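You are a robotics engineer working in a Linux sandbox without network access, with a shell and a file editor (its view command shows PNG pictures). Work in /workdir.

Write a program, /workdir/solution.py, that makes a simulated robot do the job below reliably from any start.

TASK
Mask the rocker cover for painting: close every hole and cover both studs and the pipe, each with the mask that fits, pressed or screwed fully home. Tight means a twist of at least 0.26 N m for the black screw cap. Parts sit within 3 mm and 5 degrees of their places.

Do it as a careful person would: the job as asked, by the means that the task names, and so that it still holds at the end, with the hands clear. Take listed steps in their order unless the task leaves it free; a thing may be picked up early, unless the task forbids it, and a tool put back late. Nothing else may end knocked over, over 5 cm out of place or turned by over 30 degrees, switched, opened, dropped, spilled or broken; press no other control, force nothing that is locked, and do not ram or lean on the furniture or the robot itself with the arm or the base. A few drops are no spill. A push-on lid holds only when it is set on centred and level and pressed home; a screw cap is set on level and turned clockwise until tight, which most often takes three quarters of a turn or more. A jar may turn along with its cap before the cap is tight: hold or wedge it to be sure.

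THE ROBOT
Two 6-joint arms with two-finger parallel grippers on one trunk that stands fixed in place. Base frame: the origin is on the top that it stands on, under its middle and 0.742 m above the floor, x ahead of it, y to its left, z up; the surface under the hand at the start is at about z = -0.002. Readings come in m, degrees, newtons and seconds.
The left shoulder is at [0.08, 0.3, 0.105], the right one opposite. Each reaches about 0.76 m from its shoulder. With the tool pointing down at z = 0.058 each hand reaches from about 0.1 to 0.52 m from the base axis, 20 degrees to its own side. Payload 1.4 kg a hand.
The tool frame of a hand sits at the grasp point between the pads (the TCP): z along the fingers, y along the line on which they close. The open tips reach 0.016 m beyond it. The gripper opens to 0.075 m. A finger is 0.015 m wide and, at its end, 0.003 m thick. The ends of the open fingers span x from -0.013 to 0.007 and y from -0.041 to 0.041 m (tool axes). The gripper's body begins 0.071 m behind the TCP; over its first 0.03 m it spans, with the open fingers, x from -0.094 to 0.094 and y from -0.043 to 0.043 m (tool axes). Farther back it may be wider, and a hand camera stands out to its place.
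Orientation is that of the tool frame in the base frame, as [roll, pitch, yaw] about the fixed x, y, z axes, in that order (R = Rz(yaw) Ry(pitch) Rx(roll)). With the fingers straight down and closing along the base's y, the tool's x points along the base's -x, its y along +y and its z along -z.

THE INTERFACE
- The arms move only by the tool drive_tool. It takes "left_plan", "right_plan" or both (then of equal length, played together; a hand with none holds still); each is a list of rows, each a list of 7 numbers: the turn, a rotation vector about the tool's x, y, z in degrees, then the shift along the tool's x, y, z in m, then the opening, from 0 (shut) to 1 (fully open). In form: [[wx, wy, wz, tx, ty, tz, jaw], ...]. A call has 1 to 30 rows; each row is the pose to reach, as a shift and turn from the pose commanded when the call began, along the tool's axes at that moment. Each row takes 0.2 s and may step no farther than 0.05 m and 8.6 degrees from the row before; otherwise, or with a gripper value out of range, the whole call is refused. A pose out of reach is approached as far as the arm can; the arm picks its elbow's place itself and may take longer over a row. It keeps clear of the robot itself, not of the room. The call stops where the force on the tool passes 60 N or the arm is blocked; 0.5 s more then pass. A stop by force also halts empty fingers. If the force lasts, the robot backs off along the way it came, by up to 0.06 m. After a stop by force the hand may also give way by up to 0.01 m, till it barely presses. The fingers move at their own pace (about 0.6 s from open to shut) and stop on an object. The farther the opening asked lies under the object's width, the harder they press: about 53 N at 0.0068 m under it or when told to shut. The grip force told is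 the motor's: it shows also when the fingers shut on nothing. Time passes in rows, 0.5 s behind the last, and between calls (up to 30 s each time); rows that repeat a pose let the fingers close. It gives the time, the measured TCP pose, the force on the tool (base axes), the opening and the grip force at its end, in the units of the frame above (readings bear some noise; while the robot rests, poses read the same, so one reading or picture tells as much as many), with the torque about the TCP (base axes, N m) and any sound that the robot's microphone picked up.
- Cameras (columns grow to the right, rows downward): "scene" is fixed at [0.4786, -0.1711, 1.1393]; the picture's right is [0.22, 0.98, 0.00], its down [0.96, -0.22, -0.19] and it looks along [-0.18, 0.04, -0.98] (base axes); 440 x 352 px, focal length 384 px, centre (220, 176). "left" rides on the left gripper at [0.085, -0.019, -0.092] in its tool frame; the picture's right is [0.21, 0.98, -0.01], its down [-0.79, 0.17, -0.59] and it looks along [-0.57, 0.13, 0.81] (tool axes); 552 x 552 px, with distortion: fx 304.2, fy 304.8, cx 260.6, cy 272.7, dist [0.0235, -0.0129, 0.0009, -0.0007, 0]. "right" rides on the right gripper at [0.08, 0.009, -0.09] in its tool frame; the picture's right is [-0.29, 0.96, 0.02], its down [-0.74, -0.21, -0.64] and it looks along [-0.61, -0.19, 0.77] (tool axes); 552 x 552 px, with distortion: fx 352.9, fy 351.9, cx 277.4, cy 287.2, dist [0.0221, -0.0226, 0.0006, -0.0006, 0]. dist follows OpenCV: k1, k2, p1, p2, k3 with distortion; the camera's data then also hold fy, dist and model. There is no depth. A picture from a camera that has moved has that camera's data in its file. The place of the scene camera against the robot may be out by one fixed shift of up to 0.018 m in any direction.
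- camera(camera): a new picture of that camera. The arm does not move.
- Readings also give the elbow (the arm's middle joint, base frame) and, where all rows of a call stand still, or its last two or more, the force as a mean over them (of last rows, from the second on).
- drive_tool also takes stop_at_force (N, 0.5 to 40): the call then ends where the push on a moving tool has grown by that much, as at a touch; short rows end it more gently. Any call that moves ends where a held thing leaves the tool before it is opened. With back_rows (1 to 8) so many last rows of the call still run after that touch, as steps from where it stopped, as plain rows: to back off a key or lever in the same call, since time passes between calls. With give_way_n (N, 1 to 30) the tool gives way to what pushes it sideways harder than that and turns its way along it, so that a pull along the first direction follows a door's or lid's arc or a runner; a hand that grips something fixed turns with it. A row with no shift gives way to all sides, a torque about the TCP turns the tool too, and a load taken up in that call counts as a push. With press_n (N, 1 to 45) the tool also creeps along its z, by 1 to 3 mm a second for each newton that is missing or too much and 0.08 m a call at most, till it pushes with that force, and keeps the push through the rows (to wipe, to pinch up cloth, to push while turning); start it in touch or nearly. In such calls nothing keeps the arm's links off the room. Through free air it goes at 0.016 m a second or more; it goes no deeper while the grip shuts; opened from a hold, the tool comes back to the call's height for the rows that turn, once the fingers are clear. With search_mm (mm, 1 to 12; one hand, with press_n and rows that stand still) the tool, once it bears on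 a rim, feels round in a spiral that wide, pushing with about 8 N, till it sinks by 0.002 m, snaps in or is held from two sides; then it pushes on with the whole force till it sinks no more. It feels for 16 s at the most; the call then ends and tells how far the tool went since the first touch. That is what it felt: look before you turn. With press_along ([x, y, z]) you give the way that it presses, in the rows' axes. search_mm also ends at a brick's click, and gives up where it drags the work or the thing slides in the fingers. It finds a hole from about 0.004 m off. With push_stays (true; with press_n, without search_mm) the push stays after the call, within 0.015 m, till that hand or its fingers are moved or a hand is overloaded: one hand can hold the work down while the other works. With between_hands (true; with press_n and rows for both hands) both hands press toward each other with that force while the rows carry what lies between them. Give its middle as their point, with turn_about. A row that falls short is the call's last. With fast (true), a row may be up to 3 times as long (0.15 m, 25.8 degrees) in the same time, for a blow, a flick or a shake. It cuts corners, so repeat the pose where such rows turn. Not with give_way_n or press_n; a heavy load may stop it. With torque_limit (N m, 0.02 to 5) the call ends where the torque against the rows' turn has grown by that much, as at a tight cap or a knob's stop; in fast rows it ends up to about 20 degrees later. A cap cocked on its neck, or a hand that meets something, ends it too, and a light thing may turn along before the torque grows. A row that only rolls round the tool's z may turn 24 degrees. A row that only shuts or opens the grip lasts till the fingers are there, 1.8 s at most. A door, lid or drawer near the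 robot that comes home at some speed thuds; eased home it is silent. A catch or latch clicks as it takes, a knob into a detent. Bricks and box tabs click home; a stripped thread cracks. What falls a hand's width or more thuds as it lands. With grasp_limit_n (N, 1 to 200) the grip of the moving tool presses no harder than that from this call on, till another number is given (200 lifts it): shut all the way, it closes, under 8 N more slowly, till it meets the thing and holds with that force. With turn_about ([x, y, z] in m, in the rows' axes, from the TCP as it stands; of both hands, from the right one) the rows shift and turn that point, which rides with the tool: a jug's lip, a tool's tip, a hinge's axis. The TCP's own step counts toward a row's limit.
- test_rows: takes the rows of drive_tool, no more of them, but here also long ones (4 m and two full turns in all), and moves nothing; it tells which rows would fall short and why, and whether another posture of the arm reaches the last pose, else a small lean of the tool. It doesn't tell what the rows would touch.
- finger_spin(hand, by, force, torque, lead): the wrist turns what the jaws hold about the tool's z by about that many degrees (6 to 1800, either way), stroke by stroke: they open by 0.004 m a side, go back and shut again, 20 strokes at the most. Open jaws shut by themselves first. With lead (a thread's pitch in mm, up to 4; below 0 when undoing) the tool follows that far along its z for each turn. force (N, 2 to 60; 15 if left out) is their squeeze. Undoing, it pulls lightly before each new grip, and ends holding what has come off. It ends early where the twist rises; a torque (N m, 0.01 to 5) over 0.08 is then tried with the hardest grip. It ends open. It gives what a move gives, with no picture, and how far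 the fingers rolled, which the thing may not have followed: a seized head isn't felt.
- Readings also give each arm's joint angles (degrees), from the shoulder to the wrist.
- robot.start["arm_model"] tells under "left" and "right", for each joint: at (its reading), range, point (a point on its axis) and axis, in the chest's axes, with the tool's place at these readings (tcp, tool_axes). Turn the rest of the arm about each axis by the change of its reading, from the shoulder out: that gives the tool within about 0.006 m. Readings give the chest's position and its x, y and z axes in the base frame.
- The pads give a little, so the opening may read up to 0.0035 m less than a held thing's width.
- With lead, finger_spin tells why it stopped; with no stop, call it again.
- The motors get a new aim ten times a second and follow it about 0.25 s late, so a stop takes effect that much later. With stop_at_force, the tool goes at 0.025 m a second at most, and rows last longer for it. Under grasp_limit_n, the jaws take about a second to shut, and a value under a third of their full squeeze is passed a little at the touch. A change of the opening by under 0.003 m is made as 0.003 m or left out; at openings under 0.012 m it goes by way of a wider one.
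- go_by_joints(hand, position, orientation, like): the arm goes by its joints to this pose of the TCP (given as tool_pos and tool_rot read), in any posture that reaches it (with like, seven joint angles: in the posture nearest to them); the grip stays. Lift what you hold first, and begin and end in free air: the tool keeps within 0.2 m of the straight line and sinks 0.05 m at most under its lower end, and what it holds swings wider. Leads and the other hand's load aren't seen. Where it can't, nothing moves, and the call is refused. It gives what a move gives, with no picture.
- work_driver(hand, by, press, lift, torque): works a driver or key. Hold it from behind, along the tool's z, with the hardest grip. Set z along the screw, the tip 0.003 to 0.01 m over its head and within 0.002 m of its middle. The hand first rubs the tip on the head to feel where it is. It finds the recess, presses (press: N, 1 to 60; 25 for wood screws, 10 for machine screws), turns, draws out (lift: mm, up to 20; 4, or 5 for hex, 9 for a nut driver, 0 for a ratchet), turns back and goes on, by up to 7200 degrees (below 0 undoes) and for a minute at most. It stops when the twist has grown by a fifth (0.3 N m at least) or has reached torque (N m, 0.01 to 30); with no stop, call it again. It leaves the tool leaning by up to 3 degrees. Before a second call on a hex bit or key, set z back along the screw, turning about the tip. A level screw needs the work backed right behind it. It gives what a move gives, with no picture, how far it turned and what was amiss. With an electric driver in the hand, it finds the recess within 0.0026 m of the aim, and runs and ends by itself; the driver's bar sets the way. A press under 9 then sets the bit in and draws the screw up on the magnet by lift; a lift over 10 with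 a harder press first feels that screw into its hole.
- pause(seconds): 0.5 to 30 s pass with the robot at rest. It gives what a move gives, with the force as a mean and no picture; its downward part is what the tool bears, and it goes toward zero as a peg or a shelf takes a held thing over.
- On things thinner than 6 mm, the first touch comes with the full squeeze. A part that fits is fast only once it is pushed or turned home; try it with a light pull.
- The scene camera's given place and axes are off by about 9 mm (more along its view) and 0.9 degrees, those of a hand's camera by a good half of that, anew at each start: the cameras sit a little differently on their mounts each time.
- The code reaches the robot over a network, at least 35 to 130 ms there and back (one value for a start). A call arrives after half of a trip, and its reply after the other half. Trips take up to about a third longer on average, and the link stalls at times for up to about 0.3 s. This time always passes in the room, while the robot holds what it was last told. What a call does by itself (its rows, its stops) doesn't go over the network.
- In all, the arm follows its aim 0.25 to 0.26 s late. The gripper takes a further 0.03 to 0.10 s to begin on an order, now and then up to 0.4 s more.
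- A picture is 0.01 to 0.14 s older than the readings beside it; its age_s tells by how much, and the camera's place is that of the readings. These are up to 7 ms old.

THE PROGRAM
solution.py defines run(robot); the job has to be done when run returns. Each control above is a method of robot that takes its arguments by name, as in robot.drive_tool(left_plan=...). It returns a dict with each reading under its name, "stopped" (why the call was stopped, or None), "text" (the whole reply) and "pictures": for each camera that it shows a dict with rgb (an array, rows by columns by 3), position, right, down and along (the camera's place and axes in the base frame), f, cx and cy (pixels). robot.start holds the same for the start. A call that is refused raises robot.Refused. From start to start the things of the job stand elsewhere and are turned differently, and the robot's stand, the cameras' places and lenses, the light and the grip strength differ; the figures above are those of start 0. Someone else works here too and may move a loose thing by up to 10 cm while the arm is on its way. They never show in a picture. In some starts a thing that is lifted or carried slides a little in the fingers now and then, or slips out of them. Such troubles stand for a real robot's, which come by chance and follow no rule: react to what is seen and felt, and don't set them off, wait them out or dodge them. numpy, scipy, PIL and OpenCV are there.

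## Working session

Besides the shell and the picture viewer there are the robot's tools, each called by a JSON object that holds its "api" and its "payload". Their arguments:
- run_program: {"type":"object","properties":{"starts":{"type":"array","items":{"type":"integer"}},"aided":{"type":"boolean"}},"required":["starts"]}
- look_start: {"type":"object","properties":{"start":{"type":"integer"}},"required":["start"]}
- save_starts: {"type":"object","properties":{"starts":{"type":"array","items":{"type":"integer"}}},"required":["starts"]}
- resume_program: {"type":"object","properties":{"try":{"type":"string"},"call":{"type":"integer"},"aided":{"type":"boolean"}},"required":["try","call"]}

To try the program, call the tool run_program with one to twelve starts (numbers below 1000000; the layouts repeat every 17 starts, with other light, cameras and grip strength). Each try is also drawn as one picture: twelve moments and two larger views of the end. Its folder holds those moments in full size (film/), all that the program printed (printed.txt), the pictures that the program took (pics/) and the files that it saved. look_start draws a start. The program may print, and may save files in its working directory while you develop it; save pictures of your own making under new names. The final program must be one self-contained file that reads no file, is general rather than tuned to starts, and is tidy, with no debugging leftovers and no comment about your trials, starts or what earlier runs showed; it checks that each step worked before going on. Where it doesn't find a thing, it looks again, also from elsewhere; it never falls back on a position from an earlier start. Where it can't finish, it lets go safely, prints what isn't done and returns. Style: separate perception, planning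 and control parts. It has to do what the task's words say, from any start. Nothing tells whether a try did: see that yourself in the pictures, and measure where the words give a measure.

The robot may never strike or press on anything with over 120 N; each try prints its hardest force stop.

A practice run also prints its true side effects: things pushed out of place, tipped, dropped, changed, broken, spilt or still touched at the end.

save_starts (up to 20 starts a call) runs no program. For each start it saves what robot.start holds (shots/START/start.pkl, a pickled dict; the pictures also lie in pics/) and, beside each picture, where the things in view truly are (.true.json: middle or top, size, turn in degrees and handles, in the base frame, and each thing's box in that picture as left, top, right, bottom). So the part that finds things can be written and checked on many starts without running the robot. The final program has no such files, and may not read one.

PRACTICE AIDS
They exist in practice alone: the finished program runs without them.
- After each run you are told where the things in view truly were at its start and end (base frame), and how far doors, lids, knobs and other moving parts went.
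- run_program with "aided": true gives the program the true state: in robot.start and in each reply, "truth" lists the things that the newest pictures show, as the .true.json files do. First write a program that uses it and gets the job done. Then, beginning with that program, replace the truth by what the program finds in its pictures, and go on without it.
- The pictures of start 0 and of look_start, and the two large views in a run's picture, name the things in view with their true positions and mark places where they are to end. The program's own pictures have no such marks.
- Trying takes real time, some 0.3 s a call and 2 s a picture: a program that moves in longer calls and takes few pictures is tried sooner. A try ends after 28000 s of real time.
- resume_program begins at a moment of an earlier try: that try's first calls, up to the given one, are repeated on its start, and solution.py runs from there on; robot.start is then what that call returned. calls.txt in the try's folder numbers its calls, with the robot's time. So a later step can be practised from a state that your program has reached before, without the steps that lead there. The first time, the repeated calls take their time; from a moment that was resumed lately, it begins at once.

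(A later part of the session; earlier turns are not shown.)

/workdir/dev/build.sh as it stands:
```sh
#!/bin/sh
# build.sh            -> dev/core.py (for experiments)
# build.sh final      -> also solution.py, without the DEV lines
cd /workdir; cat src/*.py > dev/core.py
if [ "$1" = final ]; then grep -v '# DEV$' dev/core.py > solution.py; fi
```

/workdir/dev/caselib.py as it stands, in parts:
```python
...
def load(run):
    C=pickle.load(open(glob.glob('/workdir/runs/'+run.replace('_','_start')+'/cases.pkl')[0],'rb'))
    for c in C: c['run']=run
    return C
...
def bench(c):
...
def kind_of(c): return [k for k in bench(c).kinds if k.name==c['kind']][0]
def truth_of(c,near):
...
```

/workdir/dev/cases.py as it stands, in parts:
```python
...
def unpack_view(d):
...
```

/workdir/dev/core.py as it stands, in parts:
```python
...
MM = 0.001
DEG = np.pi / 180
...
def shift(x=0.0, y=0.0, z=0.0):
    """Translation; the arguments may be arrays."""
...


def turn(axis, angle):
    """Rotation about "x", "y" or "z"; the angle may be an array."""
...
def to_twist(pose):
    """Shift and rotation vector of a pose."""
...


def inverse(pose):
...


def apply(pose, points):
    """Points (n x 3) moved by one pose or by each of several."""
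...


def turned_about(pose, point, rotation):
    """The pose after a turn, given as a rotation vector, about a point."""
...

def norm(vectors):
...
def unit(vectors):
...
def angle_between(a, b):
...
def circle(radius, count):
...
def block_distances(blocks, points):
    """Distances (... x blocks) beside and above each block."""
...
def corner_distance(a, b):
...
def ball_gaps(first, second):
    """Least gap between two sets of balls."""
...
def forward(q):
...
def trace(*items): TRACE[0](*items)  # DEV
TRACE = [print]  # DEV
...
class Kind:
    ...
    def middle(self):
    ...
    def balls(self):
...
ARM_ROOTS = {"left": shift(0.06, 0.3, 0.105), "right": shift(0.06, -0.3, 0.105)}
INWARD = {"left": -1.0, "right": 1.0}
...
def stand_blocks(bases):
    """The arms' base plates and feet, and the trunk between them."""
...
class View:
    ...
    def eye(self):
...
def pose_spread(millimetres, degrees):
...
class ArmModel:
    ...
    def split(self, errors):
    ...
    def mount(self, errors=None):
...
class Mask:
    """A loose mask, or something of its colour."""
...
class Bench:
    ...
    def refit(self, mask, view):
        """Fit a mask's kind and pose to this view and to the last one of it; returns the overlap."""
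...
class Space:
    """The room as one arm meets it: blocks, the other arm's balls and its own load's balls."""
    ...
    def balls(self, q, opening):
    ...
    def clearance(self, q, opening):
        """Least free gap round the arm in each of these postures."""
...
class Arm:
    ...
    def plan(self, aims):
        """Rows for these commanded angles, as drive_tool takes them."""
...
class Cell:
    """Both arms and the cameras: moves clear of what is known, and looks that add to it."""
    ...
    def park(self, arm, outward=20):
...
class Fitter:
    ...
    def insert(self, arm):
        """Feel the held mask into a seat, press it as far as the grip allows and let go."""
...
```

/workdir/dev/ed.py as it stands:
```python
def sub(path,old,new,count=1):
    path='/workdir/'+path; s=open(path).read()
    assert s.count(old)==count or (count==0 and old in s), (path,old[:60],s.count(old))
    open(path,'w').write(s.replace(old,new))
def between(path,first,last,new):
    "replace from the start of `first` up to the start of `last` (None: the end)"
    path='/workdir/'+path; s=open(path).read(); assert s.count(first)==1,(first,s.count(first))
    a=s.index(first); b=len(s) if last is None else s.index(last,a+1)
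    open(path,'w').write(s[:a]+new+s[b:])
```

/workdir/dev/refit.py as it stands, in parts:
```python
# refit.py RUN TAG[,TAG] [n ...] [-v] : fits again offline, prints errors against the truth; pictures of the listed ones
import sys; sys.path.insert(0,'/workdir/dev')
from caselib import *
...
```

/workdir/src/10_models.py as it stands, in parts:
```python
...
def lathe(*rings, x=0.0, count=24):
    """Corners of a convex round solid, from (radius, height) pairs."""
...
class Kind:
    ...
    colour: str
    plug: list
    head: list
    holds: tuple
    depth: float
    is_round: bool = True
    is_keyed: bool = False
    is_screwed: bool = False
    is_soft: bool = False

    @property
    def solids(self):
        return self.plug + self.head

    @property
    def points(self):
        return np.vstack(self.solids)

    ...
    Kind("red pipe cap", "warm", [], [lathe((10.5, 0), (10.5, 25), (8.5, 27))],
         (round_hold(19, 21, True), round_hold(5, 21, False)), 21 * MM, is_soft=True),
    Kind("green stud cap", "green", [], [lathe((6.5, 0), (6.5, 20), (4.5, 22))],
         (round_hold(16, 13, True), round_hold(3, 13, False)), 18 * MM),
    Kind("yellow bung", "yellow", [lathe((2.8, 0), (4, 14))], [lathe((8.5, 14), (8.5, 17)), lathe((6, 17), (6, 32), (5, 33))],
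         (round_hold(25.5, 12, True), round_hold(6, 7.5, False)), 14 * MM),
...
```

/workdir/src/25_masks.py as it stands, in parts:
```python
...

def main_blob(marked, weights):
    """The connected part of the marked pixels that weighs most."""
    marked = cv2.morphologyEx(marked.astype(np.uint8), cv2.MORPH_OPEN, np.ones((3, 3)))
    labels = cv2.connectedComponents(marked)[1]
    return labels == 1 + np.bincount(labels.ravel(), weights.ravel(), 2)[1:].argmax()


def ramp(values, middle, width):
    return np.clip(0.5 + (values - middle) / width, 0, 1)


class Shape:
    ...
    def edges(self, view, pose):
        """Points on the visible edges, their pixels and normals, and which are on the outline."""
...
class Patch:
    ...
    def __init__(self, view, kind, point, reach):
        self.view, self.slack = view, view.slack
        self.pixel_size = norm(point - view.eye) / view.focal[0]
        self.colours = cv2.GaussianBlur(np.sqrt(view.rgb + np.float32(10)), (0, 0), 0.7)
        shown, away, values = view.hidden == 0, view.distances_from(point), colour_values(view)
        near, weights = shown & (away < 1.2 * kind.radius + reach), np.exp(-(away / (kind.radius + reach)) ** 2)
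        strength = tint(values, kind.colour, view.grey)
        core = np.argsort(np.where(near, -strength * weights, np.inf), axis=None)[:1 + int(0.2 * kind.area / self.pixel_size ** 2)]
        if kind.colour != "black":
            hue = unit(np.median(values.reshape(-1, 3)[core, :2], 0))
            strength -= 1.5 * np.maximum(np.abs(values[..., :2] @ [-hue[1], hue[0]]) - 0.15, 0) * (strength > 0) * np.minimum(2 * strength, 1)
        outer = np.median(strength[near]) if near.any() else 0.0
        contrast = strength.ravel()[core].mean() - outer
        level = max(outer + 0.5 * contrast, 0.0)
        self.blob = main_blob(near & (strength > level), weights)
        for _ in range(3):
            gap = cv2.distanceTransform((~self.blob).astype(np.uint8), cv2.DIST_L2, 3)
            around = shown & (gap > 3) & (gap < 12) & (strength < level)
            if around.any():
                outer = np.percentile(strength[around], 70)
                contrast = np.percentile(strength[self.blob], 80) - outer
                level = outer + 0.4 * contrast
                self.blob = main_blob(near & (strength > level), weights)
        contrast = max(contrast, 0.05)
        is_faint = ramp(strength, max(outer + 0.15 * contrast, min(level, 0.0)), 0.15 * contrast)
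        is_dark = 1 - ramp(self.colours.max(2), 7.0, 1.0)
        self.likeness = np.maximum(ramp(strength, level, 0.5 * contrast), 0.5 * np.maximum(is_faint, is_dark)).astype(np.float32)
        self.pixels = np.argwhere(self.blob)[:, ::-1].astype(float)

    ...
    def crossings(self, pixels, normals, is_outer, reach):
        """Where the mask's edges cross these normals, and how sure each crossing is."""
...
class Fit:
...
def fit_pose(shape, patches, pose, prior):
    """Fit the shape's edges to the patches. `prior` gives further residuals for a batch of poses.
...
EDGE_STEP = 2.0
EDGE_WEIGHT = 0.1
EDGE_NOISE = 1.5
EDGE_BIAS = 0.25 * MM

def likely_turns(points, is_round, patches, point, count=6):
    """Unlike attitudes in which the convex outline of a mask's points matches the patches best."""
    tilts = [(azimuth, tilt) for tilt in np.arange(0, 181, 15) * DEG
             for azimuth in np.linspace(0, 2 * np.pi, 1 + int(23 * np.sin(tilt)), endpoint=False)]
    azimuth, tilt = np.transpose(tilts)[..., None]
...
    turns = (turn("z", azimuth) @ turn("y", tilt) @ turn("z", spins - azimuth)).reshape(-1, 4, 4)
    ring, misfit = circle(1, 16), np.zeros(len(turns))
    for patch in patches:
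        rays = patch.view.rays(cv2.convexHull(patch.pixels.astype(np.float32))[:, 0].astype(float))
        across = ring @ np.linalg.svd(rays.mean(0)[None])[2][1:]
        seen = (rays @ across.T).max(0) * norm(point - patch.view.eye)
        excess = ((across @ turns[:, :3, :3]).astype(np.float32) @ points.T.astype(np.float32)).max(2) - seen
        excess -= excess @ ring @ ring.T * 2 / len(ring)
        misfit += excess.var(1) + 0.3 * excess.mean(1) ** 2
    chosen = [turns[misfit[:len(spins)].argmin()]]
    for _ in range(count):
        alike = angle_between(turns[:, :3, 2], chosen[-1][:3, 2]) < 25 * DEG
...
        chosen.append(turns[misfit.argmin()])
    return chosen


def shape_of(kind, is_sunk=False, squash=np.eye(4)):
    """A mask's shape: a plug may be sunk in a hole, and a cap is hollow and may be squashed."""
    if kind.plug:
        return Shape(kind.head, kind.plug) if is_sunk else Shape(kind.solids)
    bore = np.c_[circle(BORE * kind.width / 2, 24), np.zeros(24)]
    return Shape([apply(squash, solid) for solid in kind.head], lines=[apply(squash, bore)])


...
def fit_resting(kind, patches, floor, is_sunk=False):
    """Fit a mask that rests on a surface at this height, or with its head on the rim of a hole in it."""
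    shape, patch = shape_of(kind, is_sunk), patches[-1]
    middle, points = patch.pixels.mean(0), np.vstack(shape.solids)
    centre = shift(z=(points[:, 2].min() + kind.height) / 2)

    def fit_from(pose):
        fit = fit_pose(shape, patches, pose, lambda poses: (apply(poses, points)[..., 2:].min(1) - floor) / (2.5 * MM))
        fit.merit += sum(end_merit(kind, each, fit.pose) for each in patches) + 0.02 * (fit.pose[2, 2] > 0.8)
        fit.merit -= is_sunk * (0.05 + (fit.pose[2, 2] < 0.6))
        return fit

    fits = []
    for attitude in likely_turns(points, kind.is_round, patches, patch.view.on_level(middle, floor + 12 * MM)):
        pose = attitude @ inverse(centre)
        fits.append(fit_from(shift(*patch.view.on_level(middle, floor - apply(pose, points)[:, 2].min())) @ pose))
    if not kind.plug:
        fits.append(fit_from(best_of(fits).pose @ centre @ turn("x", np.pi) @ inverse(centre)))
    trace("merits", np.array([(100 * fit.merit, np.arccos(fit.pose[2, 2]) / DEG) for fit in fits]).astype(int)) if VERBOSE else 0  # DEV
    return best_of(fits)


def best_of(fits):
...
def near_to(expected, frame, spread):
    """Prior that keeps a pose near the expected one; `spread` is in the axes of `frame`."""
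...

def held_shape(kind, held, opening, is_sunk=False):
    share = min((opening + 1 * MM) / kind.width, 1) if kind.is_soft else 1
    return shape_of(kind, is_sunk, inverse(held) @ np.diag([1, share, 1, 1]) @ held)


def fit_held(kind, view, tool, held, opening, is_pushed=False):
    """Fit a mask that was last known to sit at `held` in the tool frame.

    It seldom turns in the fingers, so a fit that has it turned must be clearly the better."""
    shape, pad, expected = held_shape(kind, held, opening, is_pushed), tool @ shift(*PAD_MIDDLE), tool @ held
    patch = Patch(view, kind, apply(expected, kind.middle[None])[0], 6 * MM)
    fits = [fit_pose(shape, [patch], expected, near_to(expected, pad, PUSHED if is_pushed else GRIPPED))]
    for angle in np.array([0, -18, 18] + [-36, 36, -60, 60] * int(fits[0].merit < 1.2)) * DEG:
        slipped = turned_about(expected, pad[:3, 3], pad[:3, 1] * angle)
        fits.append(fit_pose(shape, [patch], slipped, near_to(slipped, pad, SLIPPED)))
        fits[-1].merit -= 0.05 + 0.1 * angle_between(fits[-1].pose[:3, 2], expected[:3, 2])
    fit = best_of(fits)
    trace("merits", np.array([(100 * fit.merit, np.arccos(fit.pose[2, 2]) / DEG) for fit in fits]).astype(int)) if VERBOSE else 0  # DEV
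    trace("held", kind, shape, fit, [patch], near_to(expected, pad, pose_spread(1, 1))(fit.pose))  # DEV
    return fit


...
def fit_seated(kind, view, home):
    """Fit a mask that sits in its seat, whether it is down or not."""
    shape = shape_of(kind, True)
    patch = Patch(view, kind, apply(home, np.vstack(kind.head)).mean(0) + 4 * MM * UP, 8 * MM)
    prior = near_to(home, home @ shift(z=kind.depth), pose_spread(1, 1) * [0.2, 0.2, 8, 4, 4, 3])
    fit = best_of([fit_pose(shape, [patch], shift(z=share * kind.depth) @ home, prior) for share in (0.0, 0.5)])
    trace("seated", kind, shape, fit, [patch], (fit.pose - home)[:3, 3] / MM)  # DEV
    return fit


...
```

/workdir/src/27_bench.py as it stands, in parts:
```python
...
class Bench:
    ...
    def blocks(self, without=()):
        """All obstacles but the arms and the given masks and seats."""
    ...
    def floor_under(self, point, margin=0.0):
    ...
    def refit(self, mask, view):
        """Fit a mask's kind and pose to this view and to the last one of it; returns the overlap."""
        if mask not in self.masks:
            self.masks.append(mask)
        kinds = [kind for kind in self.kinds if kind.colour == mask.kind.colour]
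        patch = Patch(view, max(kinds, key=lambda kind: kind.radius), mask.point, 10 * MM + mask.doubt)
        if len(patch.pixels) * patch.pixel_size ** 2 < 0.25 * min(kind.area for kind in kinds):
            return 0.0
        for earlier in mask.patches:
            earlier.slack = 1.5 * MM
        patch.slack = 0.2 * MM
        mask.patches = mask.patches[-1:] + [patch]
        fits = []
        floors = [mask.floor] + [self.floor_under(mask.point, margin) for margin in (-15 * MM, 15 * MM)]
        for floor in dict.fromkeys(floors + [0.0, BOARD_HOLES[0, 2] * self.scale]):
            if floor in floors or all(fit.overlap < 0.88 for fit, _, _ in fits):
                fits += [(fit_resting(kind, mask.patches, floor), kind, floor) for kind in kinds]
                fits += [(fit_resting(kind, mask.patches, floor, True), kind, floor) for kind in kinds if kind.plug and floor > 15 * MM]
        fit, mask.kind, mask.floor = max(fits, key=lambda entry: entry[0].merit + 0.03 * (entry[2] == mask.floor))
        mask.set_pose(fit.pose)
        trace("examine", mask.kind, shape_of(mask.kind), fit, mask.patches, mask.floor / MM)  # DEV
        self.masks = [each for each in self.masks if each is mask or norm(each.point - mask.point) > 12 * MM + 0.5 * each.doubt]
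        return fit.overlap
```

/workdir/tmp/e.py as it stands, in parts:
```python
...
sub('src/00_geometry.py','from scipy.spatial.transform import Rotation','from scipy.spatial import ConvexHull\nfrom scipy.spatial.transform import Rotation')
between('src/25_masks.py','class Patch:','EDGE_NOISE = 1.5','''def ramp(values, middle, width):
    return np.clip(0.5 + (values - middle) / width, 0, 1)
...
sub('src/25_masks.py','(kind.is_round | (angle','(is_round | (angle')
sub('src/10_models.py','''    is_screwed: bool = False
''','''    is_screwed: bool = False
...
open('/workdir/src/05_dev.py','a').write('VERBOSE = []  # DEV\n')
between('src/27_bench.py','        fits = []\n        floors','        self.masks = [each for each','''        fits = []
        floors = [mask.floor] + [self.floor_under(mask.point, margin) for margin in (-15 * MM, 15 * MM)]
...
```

```bash
cd /workdir && python dev/refit.py 019_6 held,seated 3 6 38 39 41 46 55 67 86 112 114 116 137 160 163 164 182 217 -v 2>&1 | tail -40
```

```text
    merits [90  0 83  0 83  0 85  0 83  5 77  8 57 35 62 81]
019_6 3 held black tilt 1/3 ov 0.73/0.90 [ 0.6 -0.4  0. ]
019_6 6 seated black tilt 3/0 ov 0.78/1.08 [ 1.6 -0.4 -0.6]
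    merits [114   0 108   0 108   0 100   9  58  35 100  10  89  71  84  36]
019_6 38 held red tilt 0/1 ov 0.96/1.14 [-2.   1.6  0.4]
    merits [96  0 89  5 90 13 92  1 83 37 83 10 82 57 63 48]
019_6 39 held red tilt 1/0 ov 0.83/0.97 [-0.7  0.5 -0. ]
    merits [104  47  99  48  96  57  99  46  93  65  82  16  21 106  63   9]
019_6 41 held red tilt 48/35 ov 0.95/1.04 [-0.8 -0.2 -7.3]
    merits [78  1 70  5 73 15 69  6 70 27 62 31 57 59 44 61]
019_6 46 held green tilt 2/1 ov 0.75/0.78 [ 2.5  0.2 -0.3]
    merits [91  0 88  1 87 10 76 11 30 35 67 31 71 64 49 59]
019_6 55 held green tilt 1/0 ov 0.84/0.92 [-1.3  0.6 -0.1]
    merits [106  44 101  44 103  45 100  44  88  60  55  47  79  81  42  61]
019_6 67 held yellow tilt 45/45 ov 0.94/1.06 [0.4 0.2 0.3]
    merits [120   3 115   8 113   8 115   7]
019_6 86 held blue tilt 4/10 ov 0.96/1.21 [ 0.4 -0.4 -0.2]
    merits [ 97   2  95   4  91  18 104  34  91  23 105  39  88  41 106  42]
019_6 112 held blue tilt 43/36 ov 0.98/1.07 [ 0.2 -1.2  1.1]
019_6 114 seated blue tilt 4/32 ov 0.81/0.79 [-0.7 -4.4 11.7]
019_6 116 seated blue tilt 6/8 ov 0.98/1.27 [ 1.1 -1.5  2.4]
    merits [111  74 107  76 108  77 108  68  96 109  59  41  92 120  -9  21]
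019_6 137 held yellow tilt 75/68 ov 0.95/1.12 [ 1.7 -1.2 -0.6]
    merits [113  89 109  88  97 113 108  88  94 117  93  55  85 141  91  48]
019_6 160 held red tilt 89/88 ov 0.98/1.13 [ 0.9 -2.  -0. ]
    merits [94 64 89 64 87 66 85 63 85 70 85 63 85 89 61 71]
019_6 163 held red tilt 65/63 ov 0.80/0.95 [ 0.3 -0.   1.2]
    merits [102   3  97   4  86  28  97   6  95  39  96   8  93  57  61  54]
019_6 164 held red tilt 3/41 ov 0.94/1.02 [-2.   2.2 -3.6]
    merits [ 98   0 103  22  74  14 103  23  87  49 103  32  88  70 103  33]
019_6 182 held red tilt 22/33 ov 0.99/1.03 [-1.3  0.7  2.8]
019_6 217 seated blue tilt 8/11 ov 0.99/1.27 [ 2.  -2.4 -2.9]
cpu 4
```

View /workdir/tmp/a.png

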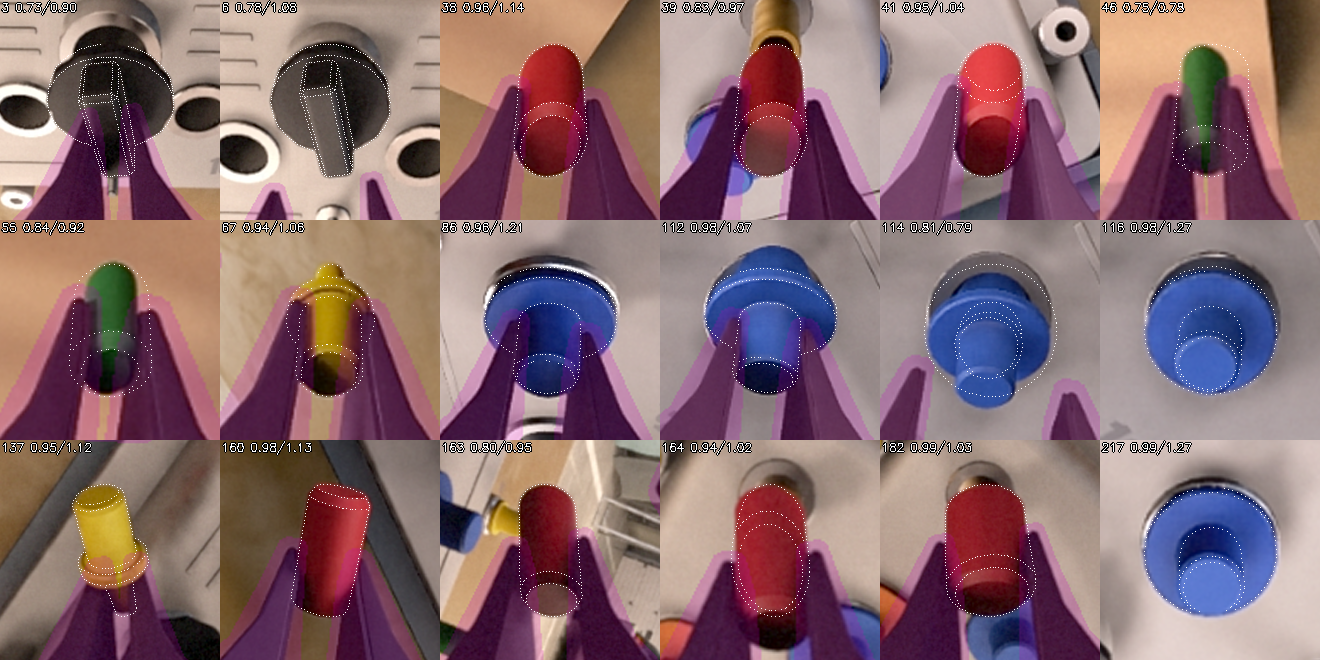

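```bash
cd /workdir && python - <<'E'
import sys; sys.path.insert(0,'/workdir/dev')
from ed import *
sub('src/10_models.py','    is_soft: bool = False\n','')
sub('src/10_models.py',', is_soft=True','')
between('src/25_masks.py','def held_shape','def fit_held','''def held_shape(kind, held, opening, is_sunk=False):
    share = min((opening + 1.5 * MM) / kind.width, 1)
    return shape_of(kind, is_sunk, inverse(held) @ np.diag([1, share, 1, 1]) @ held)


''')
sub('src/25_masks.py','EDGE_WEIGHT = 0.1\n','EDGE_WEIGHT = 0.15\n')
sub('src/25_masks.py','fits[0].merit < 1.2)','fits[0].merit < 1.25)')
between('src/25_masks.py','    prior = near_to(home, home @ shift','    trace("seated"','''    mouth, spread = home @ shift(z=kind.depth), pose_spread(1, 1) * [0.3, 0.3, 8, 4, 4, 3]
    starts = [shift(z=share * kind.depth) @ home for share in (0.0, 0.5)]
    fit = best_of([fit_pose(shape, [patch], start, near_to(home, mouth, spread)) for start in starts])
    if fit.overlap < 0.9 and not kind.is_screwed:
        for axis in circle(25 * DEG, 6):
            cocked = turned_about(starts[1], mouth[:3, 3], np.r_[axis, 0])
            other = fit_pose(shape, [patch], cocked, near_to(cocked, mouth, 2 * spread))
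            fit = best_of([fit, replace(other, merit=other.merit - 0.08)])
''')
E
sh dev/build.sh; python dev/refit.py 019_6 held,seated,examine 2>&1 | tail -75
```

```text
019_6 3 held black tilt 1/3 ov 0.73/0.99 [ 0.6 -0.4  0. ]
019_6 4 held black tilt 1/2 ov 0.78/1.08 [ 1.3 -0.5 -0.3]
019_6 6 seated black tilt 3/0 ov 0.78/1.22 [ 1.6 -0.4 -0.6]
019_6 10 seated black tilt 2/0 ov 0.78/1.20 [ 1.3 -0.1 -0.4]
019_6 41 held red tilt 48/35 ov 0.94/1.07 [-0.8 -0.1 -7.3]
019_6 42 held red tilt 145/63 ov 0.97/1.07 [ 2.6 -9.5  1.1]
019_6 86 held blue tilt 4/10 ov 0.96/1.33 [ 0.4 -0.4 -0.2]
019_6 112 held blue tilt 43/36 ov 0.98/1.17 [ 0.2 -1.2  1.1]
019_6 123 examine yellow tilt 91/99 ov 0.67/0.79 [ 4.4 -2.9 -0.8]
019_6 131 examine yellow tilt 19/99 ov 0.89/1.06 [-8.   1.9 16.1]
019_6 132 examine yellow tilt 99/99 ov 0.88/1.62 [-4.5  1.2  5.4]
019_6 133 examine yellow tilt 100/99 ov 0.93/1.40 [-3.3  2.7  5. ]
019_6 137 held yellow tilt 75/68 ov 0.95/1.20 [ 1.7 -1.2 -0.6]
019_6 163 held red tilt 65/63 ov 0.79/1.01 [0.3 0.  1.1]
019_6 164 held red tilt 3/41 ov 0.94/1.07 [-2.1  2.2 -3.6]
019_6 165 held red tilt 2/38 ov 0.97/1.12 [-2.4  2.7 -3.3]
019_6 180 held red tilt 23/32 ov 0.97/1.09 [0.4 0.4 2.1]
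019_6 187 held red tilt 1/8 ov 0.97/1.17 [-1.8  1.1  2.2]
019_6 200 examine yellow tilt 16/99 ov 0.89/1.09 [-4.7 11.2 18.5]
019_6 210 examine yellow tilt 26/99 ov 0.80/0.99 [ 3.8 -3.3  6.1]
examine black screw cap 2 median [ 1.54  1.1  -0.07  3.07  0.96  1.42] mad [0.1 0.4 0.7 0.1]
held black screw cap 4 median [ 1.73 -0.39 -1.17  0.21  0.8   1.12] mad [1.  0.1 1.5 2.9]
seated black screw cap 7 median [ 1.26 -0.08 -0.38  2.18  0.85  1.29] mad [0.5 0.  0.3 0.8]
examine blue bung 14 median [ 0.58 -1.34  1.46  0.29  0.98  1.41] mad [1.5 1.5 1.  0.2]
held blue bung 47 median [ 0.76 -0.26  0.51  0.71  0.97  1.16] mad [0.8 0.6 0.7 1.7]
seated blue bung 12 median [ 1.29 -1.4   0.03 -0.34  0.98  1.4 ] mad [0.4 1.  3.2 1.5]
examine orange sensor mask 3 median [-0.99  1.29  1.17 -0.58  0.98  1.51] mad [0.7 0.2 0.3 1.8]
held orange sensor mask 3 median [-0.59  0.02  1.19  0.13  0.97  1.27] mad [0.6 0.6 0.3 1.2]
seated orange sensor mask 1 median [-0.63 -0.7   0.45  2.11  0.98  1.47] mad [0. 0. 0. 0.]
examine red pipe cap 9 median [ 0.93 -0.64  0.64  0.01  0.99  1.4 ] mad [0.5 0.5 0.4 0.2]
held red pipe cap 33 median [-0.68  0.2   0.87  0.1   0.97  1.13] mad [0.7 0.4 0.6 0.7]
examine green stud cap 4 median [ 0.41 -0.55  0.62  0.24  0.95  1.44] mad [3.  1.4 0.1 0.2]
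held green stud cap 8 median [ 0.56 -0.32  0.18  0.14  0.93  1.1 ] mad [0.5 0.3 0.5 0.4]
seated green stud cap 6 median [ 0.03 -0.07  0.27  0.48  0.92  1.35] mad [0.7 0.4 0.5 0.5]
examine yellow bung 43 median [-0.53 -0.05  0.22 -0.67  0.96  1.39] mad [1.6 1.3 0.7 0.5]
held yellow bung 11 median [ 0.95 -0.65 -0.08  0.59  0.95  1.2 ] mad [1.2 0.8 0.7 1.1]
seated yellow bung 2 median [ 0.13  0.21 -0.68  0.85  0.96  1.34] mad [1.9 0.8 1.2 1. ]
seated red pipe cap 3 median [ 0.27 -0.39  0.9   0.72  0.97  1.44] mad [0.  0.  0.3 0.2]
cpu 73
```

```bash
cd /workdir && python dev/refit.py 019_6 examine 123 131 132 133 200 210 119 130 155 158 122 29 -v 2>&1 | grep -B2 "red\|131\|200" | cut -c1-120
```

```text
    merits [ 39  30  84  53  84  73  86 134  96 108  87  52  92 104]
    merits [121  11 117  48 138  90 107  70 119 130 125  99 117  48 126  99]
019_6 119 examine red tilt 90/90 ov 1.00/1.38 [ 0.8 -1.2  0.3]
--
    merits [ 13   4  92  77  91  49  85 103  85 124  76  65  87  51]
    merits [119  21 110 117 122  60 116  22 115 127 141  90 124  98 124  98]
019_6 130 examine red tilt 90/90 ov 1.00/1.40 [ 1.9 -1.   0.4]
--
    merits [101   8  52  98  42  47  54 146  82 170  40  50  45 122]
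    merits [105  19 -46 117  47  44 -39 132 -42 122  13 102  33  11]
019_6 131 examine yellow tilt 19/99 ov 0.89/1.06 [-8.   1.9 16.1]
--
    merits [ 19   8  91  52  89  79  83 121  80  79  99  80  77 130]
    merits [117  30 114  71 113 107 115  53 132  88 113  38 106 127 115 106]
019_6 155 examine red tilt 89/90 ov 0.99/1.35 [ 0.2 -0.5  1.6]
--
    merits [ 83  21  83  59  62  96  90 124  98  61  93  78  96 107]
    merits [ 98  30 108 130 117  49 148  90  99  74 111  67 149  90 111  92]
019_6 158 examine red tilt 90/90 ov 1.00/1.47 [ 1.1 -0.4  0.7]
--
    merits [ 39  28  73 132  90  60  67 114  68  55  34  65  67  58]
    merits [108  15 -51  91  82  27   9 116  51  17 105  21 -30 150]
019_6 200 examine yellow tilt 16/99 ov 0.89/1.09 [-4.7 11.2 18.5]
```

View /workdir/tmp/a.png

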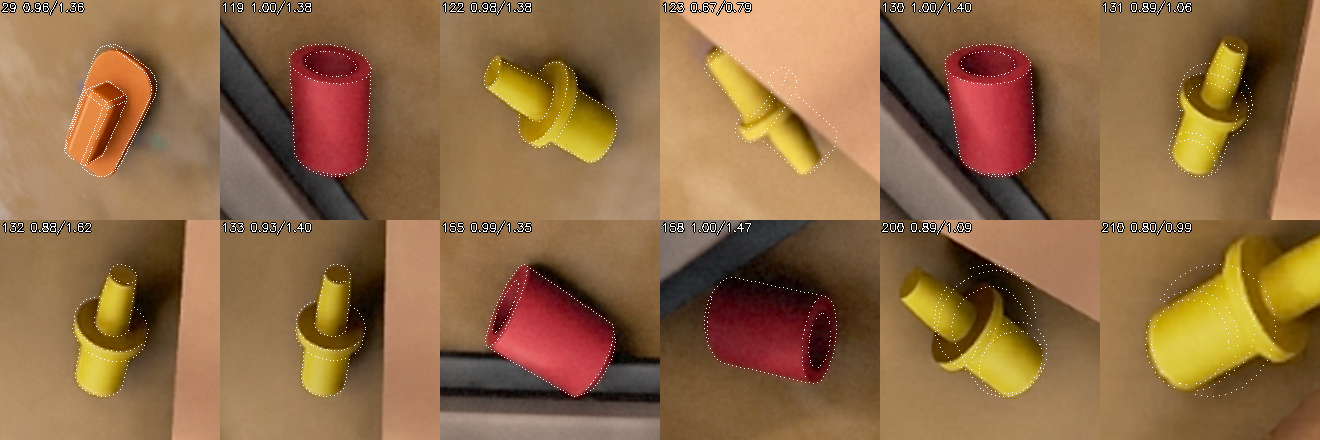

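```bash
cd /workdir && python - <<'E'
import sys; sys.path.insert(0,'/workdir/dev')
from ed import *
between('src/25_masks.py','''    if not kind.plug:
        fits.append(fit_from(best_of''','    trace("merits"','''    for flip, is_mirrored in ((0, True), (np.pi, False), (np.pi, True), (0, True)):
        pose = best_of(fits).pose @ centre @ turn("x", flip)
        if is_mirrored:
            sight = unit(pose[:3, 3] - patch.view.eye)
            pose[:3, :3] = (np.eye(3) - 2 * np.outer(sight, sight)) @ pose[:3, :3] * [1, -1, 1]
        fits.append(fit_from(pose @ inverse(centre)))
''')
E
sh dev/build.sh; cat > dev/dims.py <<'E'
import sys; sys.path.insert(0,'/workdir/dev')
from caselib import *
last={}; TRACE[0]=lambda tag,*a: last.update(a=a); D={}
for run in sys.argv[1].split(','):
  C=load(run); m=None
  print(C[0]['scale'],{t['name']:t['size'] for t in C[0]['truth0']})
  for c in C:
    k=kind_of(c)
    if k.name.split()[0] not in sys.argv[2:] or c['tag']=='held': continue
    v=cases.unpack_view(c['view']); a=c['args']; last.clear()
    if c['tag']=='seated': fit_seated(k,v,*a)
    else: B=bench(c); m=Mask(k,a[0],a[1],a[2],0,patches=m.patches if m and a[3] else []); B.masks=[m]; B.refit(m,v)
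    if not last: continue
    k,shape,f,P=last['a'][:4]; P=P[-1]; p=apply(f.pose,k.middle[None])[0]; t,tilt=truth_of(c,p)
    if abs(np.arccos(f.pose[2,2])/DEG-tilt)>5 or abs(p[2]-t[2])>2.5*MM: print('bad',c['n'],f.overlap,f.merit); continue
    pts,px,nm,out=shape.edges(v,f.pose); e,s=P.crossings(px,nm,out,4); d=((e-px)*nm).sum(1)*P.pixel_size/MM
    n3=np.c_[nm,0*d]@v.pose[:3,:3].T@f.pose[:3,:3]
    for q,n,x,w,o in zip(pts/MM/c['scale'],n3,d,s,out):
        if w>.5:
            r=norm(q[:2])
            if abs(n[2])<.25 and o: D.setdefault((k.name,'radial',int(q[2]/3.5+.01)*3.5,round(r)),[]).append(x)
            elif abs(n[2])>.75: D.setdefault((k.name,'axial',round(q[2]),round(r)),[]).append(x/n[2])
for k in sorted(D):
    if len(D[k])>15: print(*k,len(D[k]),np.median(D[k]).round(2))
E
python dev/dims.py 019_6 yellow red green
```

```text
0.9903821405425367 {'blue bung': [0.032, 0.032, 0.034], 'yellow bung': [0.017, 0.017, 0.033], 'green stud cap': [0.013, 0.013, 0.022], 'red pipe cap': [0.021, 0.021, 0.027], 'black screw cap': [0.041, 0.041, 0.031], 'orange sensor mask': [0.051, 0.028, 0.032], 'mask board': [0.148, 0.168, 0.022], 'rocker cover': [0.384, 0.179, 0.069]}
bad 50 0.9161469161469161 1.309709175641754
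bad 123 0.6677155443675268 0.785483866577712
bad 131 0.8792830785450712 1.2587521172804563
bad 132 0.8831592689295039 1.615134921875971
bad 133 0.9291932675565874 1.4039752351015065
bad 135 0.9506582163494085 1.3748642671555897
bad 200 0.8752680486061473 1.1972346354445642
bad 210 0.8648947951273532 1.222118885235925
green stud cap axial 0 6 28 -0.02
green stud cap axial 20 6 64 -0.07
green stud cap axial 22 4 31 0.0
green stud cap radial 0.0 6 67 -0.15
green stud cap radial 3.5 6 41 -0.14
green stud cap radial 7.0 6 38 -0.1
green stud cap radial 10.5 6 37 -0.11
green stud cap radial 14.0 6 41 -0.04
green stud cap radial 17.5 6 63 -0.07
red pipe cap axial 0 7 42 0.08
red pipe cap axial 0 10 99 0.04
red pipe cap axial 25 10 30 0.2
red pipe cap axial 27 8 49 -0.14
red pipe cap radial 0.0 10 103 -0.04
red pipe cap radial 3.5 10 51 -0.05
red pipe cap radial 7.0 10 55 -0.09
red pipe cap radial 10.5 10 55 -0.02
red pipe cap radial 14.0 10 55 -0.02
red pipe cap radial 17.5 10 56 -0.04
red pipe cap radial 21.0 10 54 -0.06
red pipe cap radial 24.5 10 68 -0.09
yellow bung axial 0 3 111 0.06
yellow bung axial 14 4 50 0.1
yellow bung axial 14 8 218 0.04
yellow bung axial 17 8 129 -0.24
yellow bung axial 32 6 68 0.42
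yellow bung axial 33 5 142 -0.02
yellow bung radial 0.0 3 229 0.22
yellow bung radial 3.5 3 156 0.31
yellow bung radial 7.0 3 43 0.29
yellow bung radial 7.0 4 57 0.21
yellow bung radial 10.5 4 21 -0.03
yellow bung radial 14.0 8 417 -0.08
yellow bung radial 17.5 6 37 -0.0
yellow bung radial 21.0 6 111 -0.04
yellow bung radial 24.5 6 152 -0.04
yellow bung radial 28.0 6 180 -0.05
yellow bung radial 31.5 6 178 0.01
```

```bash
cd /workdir && python - <<'E'
import sys; sys.path.insert(0,'/workdir/dev')
from ed import *
sub('src/10_models.py','[lathe((2.8, 0), (4, 14))], [lathe((8.5, 14), (8.5, 17)), lathe((6, 17), (6, 32), (5, 33))]','[lathe((2.9, 0), (3.75, 6.5), (3.9, 14))], [lathe((8.5, 14), (8.5, 16.8)), lathe((6, 16.8), (6, 33))]')
E
sh dev/build.sh; python dev/refit.py 019_6 examine 131 132 133 135 200 210 -v 2>&1 | cut -c1-150; python - <<'E'
import sys; sys.path.insert(0,'/workdir/dev')
from caselib import *
for c in load('019_6'):
    if c['n'] in(121,131,132,200,210): print(c['n'],c['args'],[(b[0][:2,3]/MM,round(to_twist(b[0])[5]/DEG),round(b[1],3)) for b in c['boards']])
print(c['cover'][:2,3],to_twist(c['cover'])[5]/DEG)
E
```

```text
    merits [110   6  88 141  86  31  83 169  66 145  94  25 103  54 152 101  99  72 105 157 126  19]
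019_6 131 examine yellow tilt 101/99 ov 0.94/1.52 [-0.9  1.2  0.8]
    merits [ 92  26  92 161 102  26 157 101 112  43  52  42  90 167 107   8 113  84  97 178 107   8]
    merits [102  23 108  26 100 152 158 100 110  46  58  38 101 166 115  10 106  73 105 176 115  10]
    merits [ 91  12  54 138  70  42  99 115  88  74  38  48  76 173  94   8  93  67  91 173  94   8]
    merits [ 87  10 -20 129 -75  56 -40  87  93  41  98   8 -22 145  12 104 -21 172 -10  74  12 104]
019_6 132 examine yellow tilt 102/99 ov 0.88/1.58 [-5.   1.4  5.8]
    merits [104  14  94 167 139 102  96  70 104  17 102 167 101  77 102  17  98  87  91 164 102  17]
    merits [111  18 140 100  96 168  98  74 113  19  97 167 140 100 111  19  93  90  88 162 111  19]
019_6 133 examine yellow tilt 102/99 ov 0.93/1.40 [-4.1  3.2  6. ]
    merits [ 60   9 121 140 129  99 130  99  75  53  83  89 122 143 121 142  83  89  76  55 121 142]
    merits [ 66  16 132  98  99 151  80 100  67  20  96 152 130  98 104 148  80 100  61  65 104 148]
    merits [ 73  15 -25  98 -14  72  82  34 -19 144  11 100 -24  74 -28  80  -9 119  -7  82 -28  80]
019_6 134 examine yellow tilt 100/99 ov 0.98/1.30 [ 5.4 -1.6 -2.8]
    merits [ 77  20 131 100 131 100 115 144 116 145  85  88  79  48 114 144  85  90  78  42 114 144]
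    merits [ 71   4 133  99  77  97 108 154  98 164  76  51 133  99 116 144  84  93  78  51 116 144]
    merits [ 78  23 -28  97  22  97  74  35   7 130 -24  66  15 113 -21  77   9 136  10  90 -21  77]
019_6 135 examine yellow tilt 100/99 ov 0.98/1.31 [ 6.1 -1.8 -3.2]
    merits [ 56   1  81  26  89  33  61 124  89 150  74 165  74 155  56 109  71  98  55  61  56 109]
    merits [ 46  25  30  90  85  56  45 145  76  46  39  66  75  50  99 154  88  30 109 117 109  22]
    merits [103  18 -51  92  73  49   8 118  77  45  97  24  66  30   8 118 -21 134 -30  62   8 118]
019_6 200 examine yellow tilt 117/99 ov 0.87/1.10 [-8.5 14.2 25.7]
    merits [ 57   6  82 138  83  35  78 162  94  29  50 150  90  46  51  95  79 162  84  35  51  95]
    merits [ 43  21  29 148  26  31  87  77  78 152  74  45  72  51 153 102  84  98  75 136 110  72]
    merits [ 72  28 -48 101  45  17  74  36   0 106 -28 117 -30  55   0 106 -29 111 -35  81   0 106]
019_6 210 examine yellow tilt 103/99 ov 0.94/1.53 [-4.2 -1.2  6.3]
cpu 7
121 (array([0.33, 0.26, 0.03]), np.float64(0.021788407091935805), np.float64(0.004987088912162607), 0) [(array([333.5 , 334.02]), 90, np.float64(0.041)), (array([ 321.92, -360.55]), 95, np.float64(0.059))]
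131 (array([0.34, 0.24, 0.01]), np.float64(0.0), 0.001, 0) [(array([333.5 , 334.02]), 90, np.float64(0.041)), (array([ 321.92, -360.55]), 95, np.float64(0.059))]
132 (array([0.32, 0.26, 0.02]), np.float64(0.0069326749837977574), np.float64(0.004531276600047641), 0) [(array([333.5 , 334.02]), 90, np.float64(0.041)), (array([ 321.92, -360.55]), 95, np.float64(0.059))]
200 (array([0.34, 0.24, 0.01]), np.float64(0.0), 0.001, 0) [(array([333.5 , 334.02]), 90, np.float64(0.041)), (array([ 321.5 , -360.68]), 95, np.float64(0.055))]
210 (array([0.34, 0.24, 0.01]), np.float64(0.0), 0.001, 0) [(array([333.5 , 334.02]), 90, np.float64(0.041)), (array([ 321.5 , -360.68]), 95, np.float64(0.055))]
[ 0.32 -0.02] 88.98796405959447
```

```bash
cd /workdir && python - <<'E'
import sys; sys.path.insert(0,'/workdir/dev')
from ed import *
between('src/25_masks.py','def likely_turns(','def shape_of','''def attitudes(is_round):
    step = 8 if is_round else 15
    tilts = [(azimuth, tilt) for tilt in np.linspace(0, np.pi, 1 + 180 // step)
             for azimuth in np.linspace(0, 2 * np.pi, 1 + int(359 / step * np.sin(tilt)), endpoint=False)]
    azimuth, tilt = np.transpose(tilts)[..., None]
    spins = np.arange(0, 360, 360 if is_round else 20) * DEG
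    return (turn("z", azimuth) @ turn("y", tilt) @ turn("z", spins - azimuth)).reshape(-1, 4, 4)


def likely_poses(shape, is_round, turns, patches, floor, count=6):
    """Unlike poses on a floor, among these turns, in which the shape's outline suits the patches best."""
    ring, misfit = circle(1, 16), np.zeros(len(turns))
    heights = floor - (turns[:, 2, :3] @ np.vstack(shape.solids).T).min(1)
    for patch in patches:
        contour = max(cv2.findContours(patch.blob.astype(np.uint8), cv2.RETR_EXTERNAL, cv2.CHAIN_APPROX_NONE)[0], key=len)
        rays = patch.view.rays(contour[:, 0].astype(float))
        sight = unit(rays.mean(0))
        axes = np.linalg.svd(sight[None])[2][1:]
        distance = (floor + 12 * MM - patch.view.eye[2]) / min(sight[2], -0.1)
        seen = (rays @ axes.T @ ring.T * distance + patch.pixel_size / 2).astype(np.float32)
        directions = (ring @ axes @ turns[:, :3, :3]).astype(np.float32)
        extents = np.array([(directions @ solid.T.astype(np.float32)).max(2) for solid in shape.solids])
        offsets = (seen.max(0) - extents.max(0)) @ ring * 2 / len(ring)
        extents += offsets @ ring.T
        gaps = (seen[::1 + len(seen) // 40] - extents[:, :, None]).max(3).min(0)
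        misfit += np.minimum(np.abs(gaps), 2.5 * MM).mean(1) + np.abs(seen.max(0) - extents.max(0)).mean(1)
    lines = sight * distance + offsets @ axes
    poses = shift(*(patch.view.eye + lines * ((heights - patch.view.eye[2]) / lines[:, 2])[:, None]).T) @ turns
    chosen = [poses[np.argmin(misfit - turns[:, 2, 2])]]
    for _ in range(count - 1):
        alike = angle_between(turns[:, :3, 2], chosen[-1][:3, 2]) < 20 * DEG
        misfit[alike & (is_round | (angle_between(turns[:, :3, 0], chosen[-1][:3, 0]) < 45 * DEG))] = np.inf
        chosen.append(poses[misfit.argmin()])
    return chosen


''')
between('src/25_masks.py','''    fits = []
    for attitude in likely_turns''','    for flip, is_mirrored','''    turns = attitudes(kind.is_round)
    turns = turns[turns[:, 2, 2] > 0.6] if is_sunk else turns
    fits = [fit_from(pose) for pose in likely_poses(shape, kind.is_round, turns, patches, floor, 4 if is_sunk else 6)]
''')
sub('src/25_masks.py','((0, True), (np.pi, False), (np.pi, True), (0, True)):','() if is_sunk else ((0, True), (np.pi, False), (np.pi, True)):')
sub('src/25_masks.py','    middle, points = patch.pixels.mean(0), np.vstack(shape.solids)\n','    points = np.vstack(shape.solids)\n')
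E
sh dev/build.sh; python dev/refit.py 019_6 examine 2>&1 | cut -c1-150
```

```text
019_6 123 examine yellow tilt 120/99 ov 0.61/0.79 [3.  0.3 2.6]
019_6 131 examine yellow tilt 110/99 ov 0.95/1.31 [-0.7  0.9  2.6]
019_6 132 examine yellow tilt 102/99 ov 0.88/1.56 [-5.   1.4  5.9]
019_6 133 examine yellow tilt 102/99 ov 0.93/1.39 [-3.9  3.1  5.6]
019_6 200 examine yellow tilt 20/99 ov 0.89/1.05 [-6.1 12.  20.4]
019_6 210 examine yellow tilt 68/99 ov 0.96/1.40 [-0.8  1.1 -1. ]
examine black screw cap 2 median [ 1.52  1.12 -0.04  3.13  0.95  1.42] mad [0.1 0.5 0.6 0. ]
examine blue bung 14 median [ 0.62 -1.37  1.41  0.31  0.98  1.41] mad [1.3 1.5 0.9 0.2]
examine orange sensor mask 3 median [-0.99  1.29  1.42 -0.56  0.98  1.49] mad [0.4 0.1 0.4 1.3]
examine red pipe cap 9 median [ 0.93 -0.65  0.64 -0.    1.    1.39] mad [0.5 0.4 0.4 0.3]
examine green stud cap 4 median [ 0.42 -0.56  0.59  0.25  0.95  1.44] mad [3.  1.4 0.  0.2]
examine yellow bung 43 median [-1.12  0.17 -0.04  0.95  0.96  1.39] mad [1.6 1.1 1.1 0.6]
cpu 50
```

```bash
cd /workdir && python tmp/v.py 019_6 131 132 200 210 121 134 && cp tmp/a.png tmp/b.png && python dev/refit.py 019_6 examine 131 132 200 210 121 134 >/dev/null && python -c "
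import cv2,numpy as np
a=cv2.imread('tmp/a.png');b=cv2.imread('tmp/b.png');cv2.imwrite('tmp/a.png',np.vstack([b,cv2.resize(a,(b.shape[1],170))]))"
```

```text
(no output)
```

View /workdir/tmp/a.png

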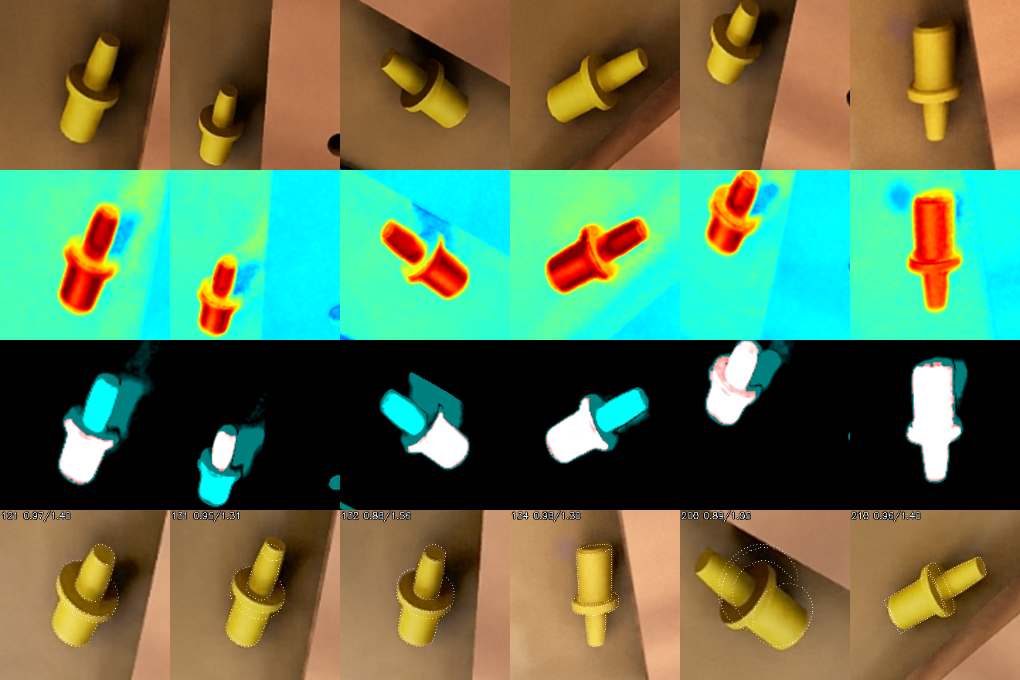

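```bash
cd /workdir && python - <<'E'
import sys; sys.path.insert(0,'/workdir/dev')
from ed import *
between('src/25_masks.py','def main_blob','def ramp','''def disc(diameter):
    return cv2.getStructuringElement(cv2.MORPH_ELLIPSE, (int(diameter) | 1,) * 2)


def main_blob(marked, weights, gap):
    """The group of marked pixels that weighs most; parts less than `gap` apart belong together."""
    marked = cv2.morphologyEx(marked.astype(np.uint8), cv2.MORPH_OPEN, np.ones((3, 3)))
    labels = cv2.connectedComponents(cv2.dilate(marked, disc(gap)))[1] * marked
    return labels == 1 + np.bincount(labels.ravel(), weights.ravel(), 2)[1:].argmax()


''')
sub('src/25_masks.py','main_blob(near & (strength > level), weights)','main_blob(near & (strength > level), weights, 4.5 * MM / self.pixel_size)',2)
sub('src/25_masks.py','contour = max(cv2.findContours(patch.blob.astype(np.uint8), cv2.RETR_EXTERNAL, cv2.CHAIN_APPROX_NONE)[0], key=len)','contour = np.vstack(cv2.findContours(patch.blob.astype(np.uint8), cv2.RETR_EXTERNAL, cv2.CHAIN_APPROX_NONE)[0])')
E
sh dev/build.sh; python dev/refit.py 019_6 examine 2>&1 | cut -c1-150
```

```text
019_6 123 examine yellow tilt 120/99 ov 0.61/0.79 [3.  0.3 2.6]
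019_6 132 examine yellow tilt 102/99 ov 0.94/1.43 [-4.9  1.4  5.7]
019_6 133 examine yellow tilt 102/99 ov 0.93/1.41 [-3.9  3.1  5.7]
examine black screw cap 2 median [ 1.52  1.12 -0.04  3.13  0.95  1.42] mad [0.1 0.5 0.6 0. ]
examine blue bung 14 median [ 0.62 -1.37  1.41  0.31  0.98  1.41] mad [1.3 1.5 0.9 0.2]
examine orange sensor mask 3 median [-0.99  1.3   1.42 -0.55  0.98  1.49] mad [0.5 0.1 0.3 1.3]
examine red pipe cap 9 median [ 0.93 -0.65  0.64 -0.    1.    1.39] mad [0.5 0.4 0.4 0.3]
examine green stud cap 4 median [ 0.42 -0.56  0.59  0.25  0.95  1.44] mad [3.  1.4 0.  0.2]
examine yellow bung 43 median [-1.12  0.    0.02  1.05  0.96  1.4 ] mad [1.4 1.1 1.  0.5]
cpu 52
```

```bash
cd /workdir && python - <<'E'
import sys; sys.path.insert(0,'/workdir/dev')
from ed import *
sub('src/27_bench.py','''        fit, mask.kind, mask.floor = max(fits, key=lambda entry: entry[0].merit + 0.03 * (entry[2] == mask.floor))
''','''        for fit, kind, floor in fits:
            point = apply(fit.pose, kind.middle[None])[0]
            fit.merit += 0.1 * any(floor == self.floor_under(point, margin) for margin in (-6 * MM, 6 * MM))
        fit, mask.kind, mask.floor = max(fits, key=lambda entry: entry[0].merit)
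''')
E
sh dev/build.sh; cat > solution.py <<'E'
import sys; sys.path.insert(0,'/workdir/dev')
from lab import *
def run(robot):
    t0=time.time(); c=Cell(robot); out=[]; rng=np.random.default_rng(int(t0*1000)%1000)
    for a in c.arms: c.park(a,20)
    for a in c.arms:
        sp=Space(a.model,stand_blocks(ARM_ROOTS.values()),[],np.zeros((0,4)))
        q=rng.uniform([-30,-60,60,-40,-80,-118],[140,70,172,88,80,118],(6000,6))*DEG; q[:,0]*=INWARD[a.hand]
        T=forward(q); q=q[(T[:,2,3]+.105>0.0)&(T[:,2,3]+.105<.25)&(T[:,2,2]<0.1)]
        g=sp.clearance(q,.03); q=q[(g>-.01)]; b=sp.balls(q,.03)
        near=np.minimum((corner_distance(*block_distances(sp.blocks[2:],b)).min(-1)-b[...,3]).min(-1),ball_gaps(b[:,:-10],b[:,-10:-5]))
        for g in q[near<.045][:220]:
            rows=np.linspace(a.aim,g,31)[1:]; r=robot.test_rows(**a.plan(rows)); out.append((a.hand,rows,r['text'],a.model.mount()))
    pickle.dump(out,open('guard.pkl','wb')); print(len(out),t0%10000,time.time()%10000)
E
```

```text
(no output)
```

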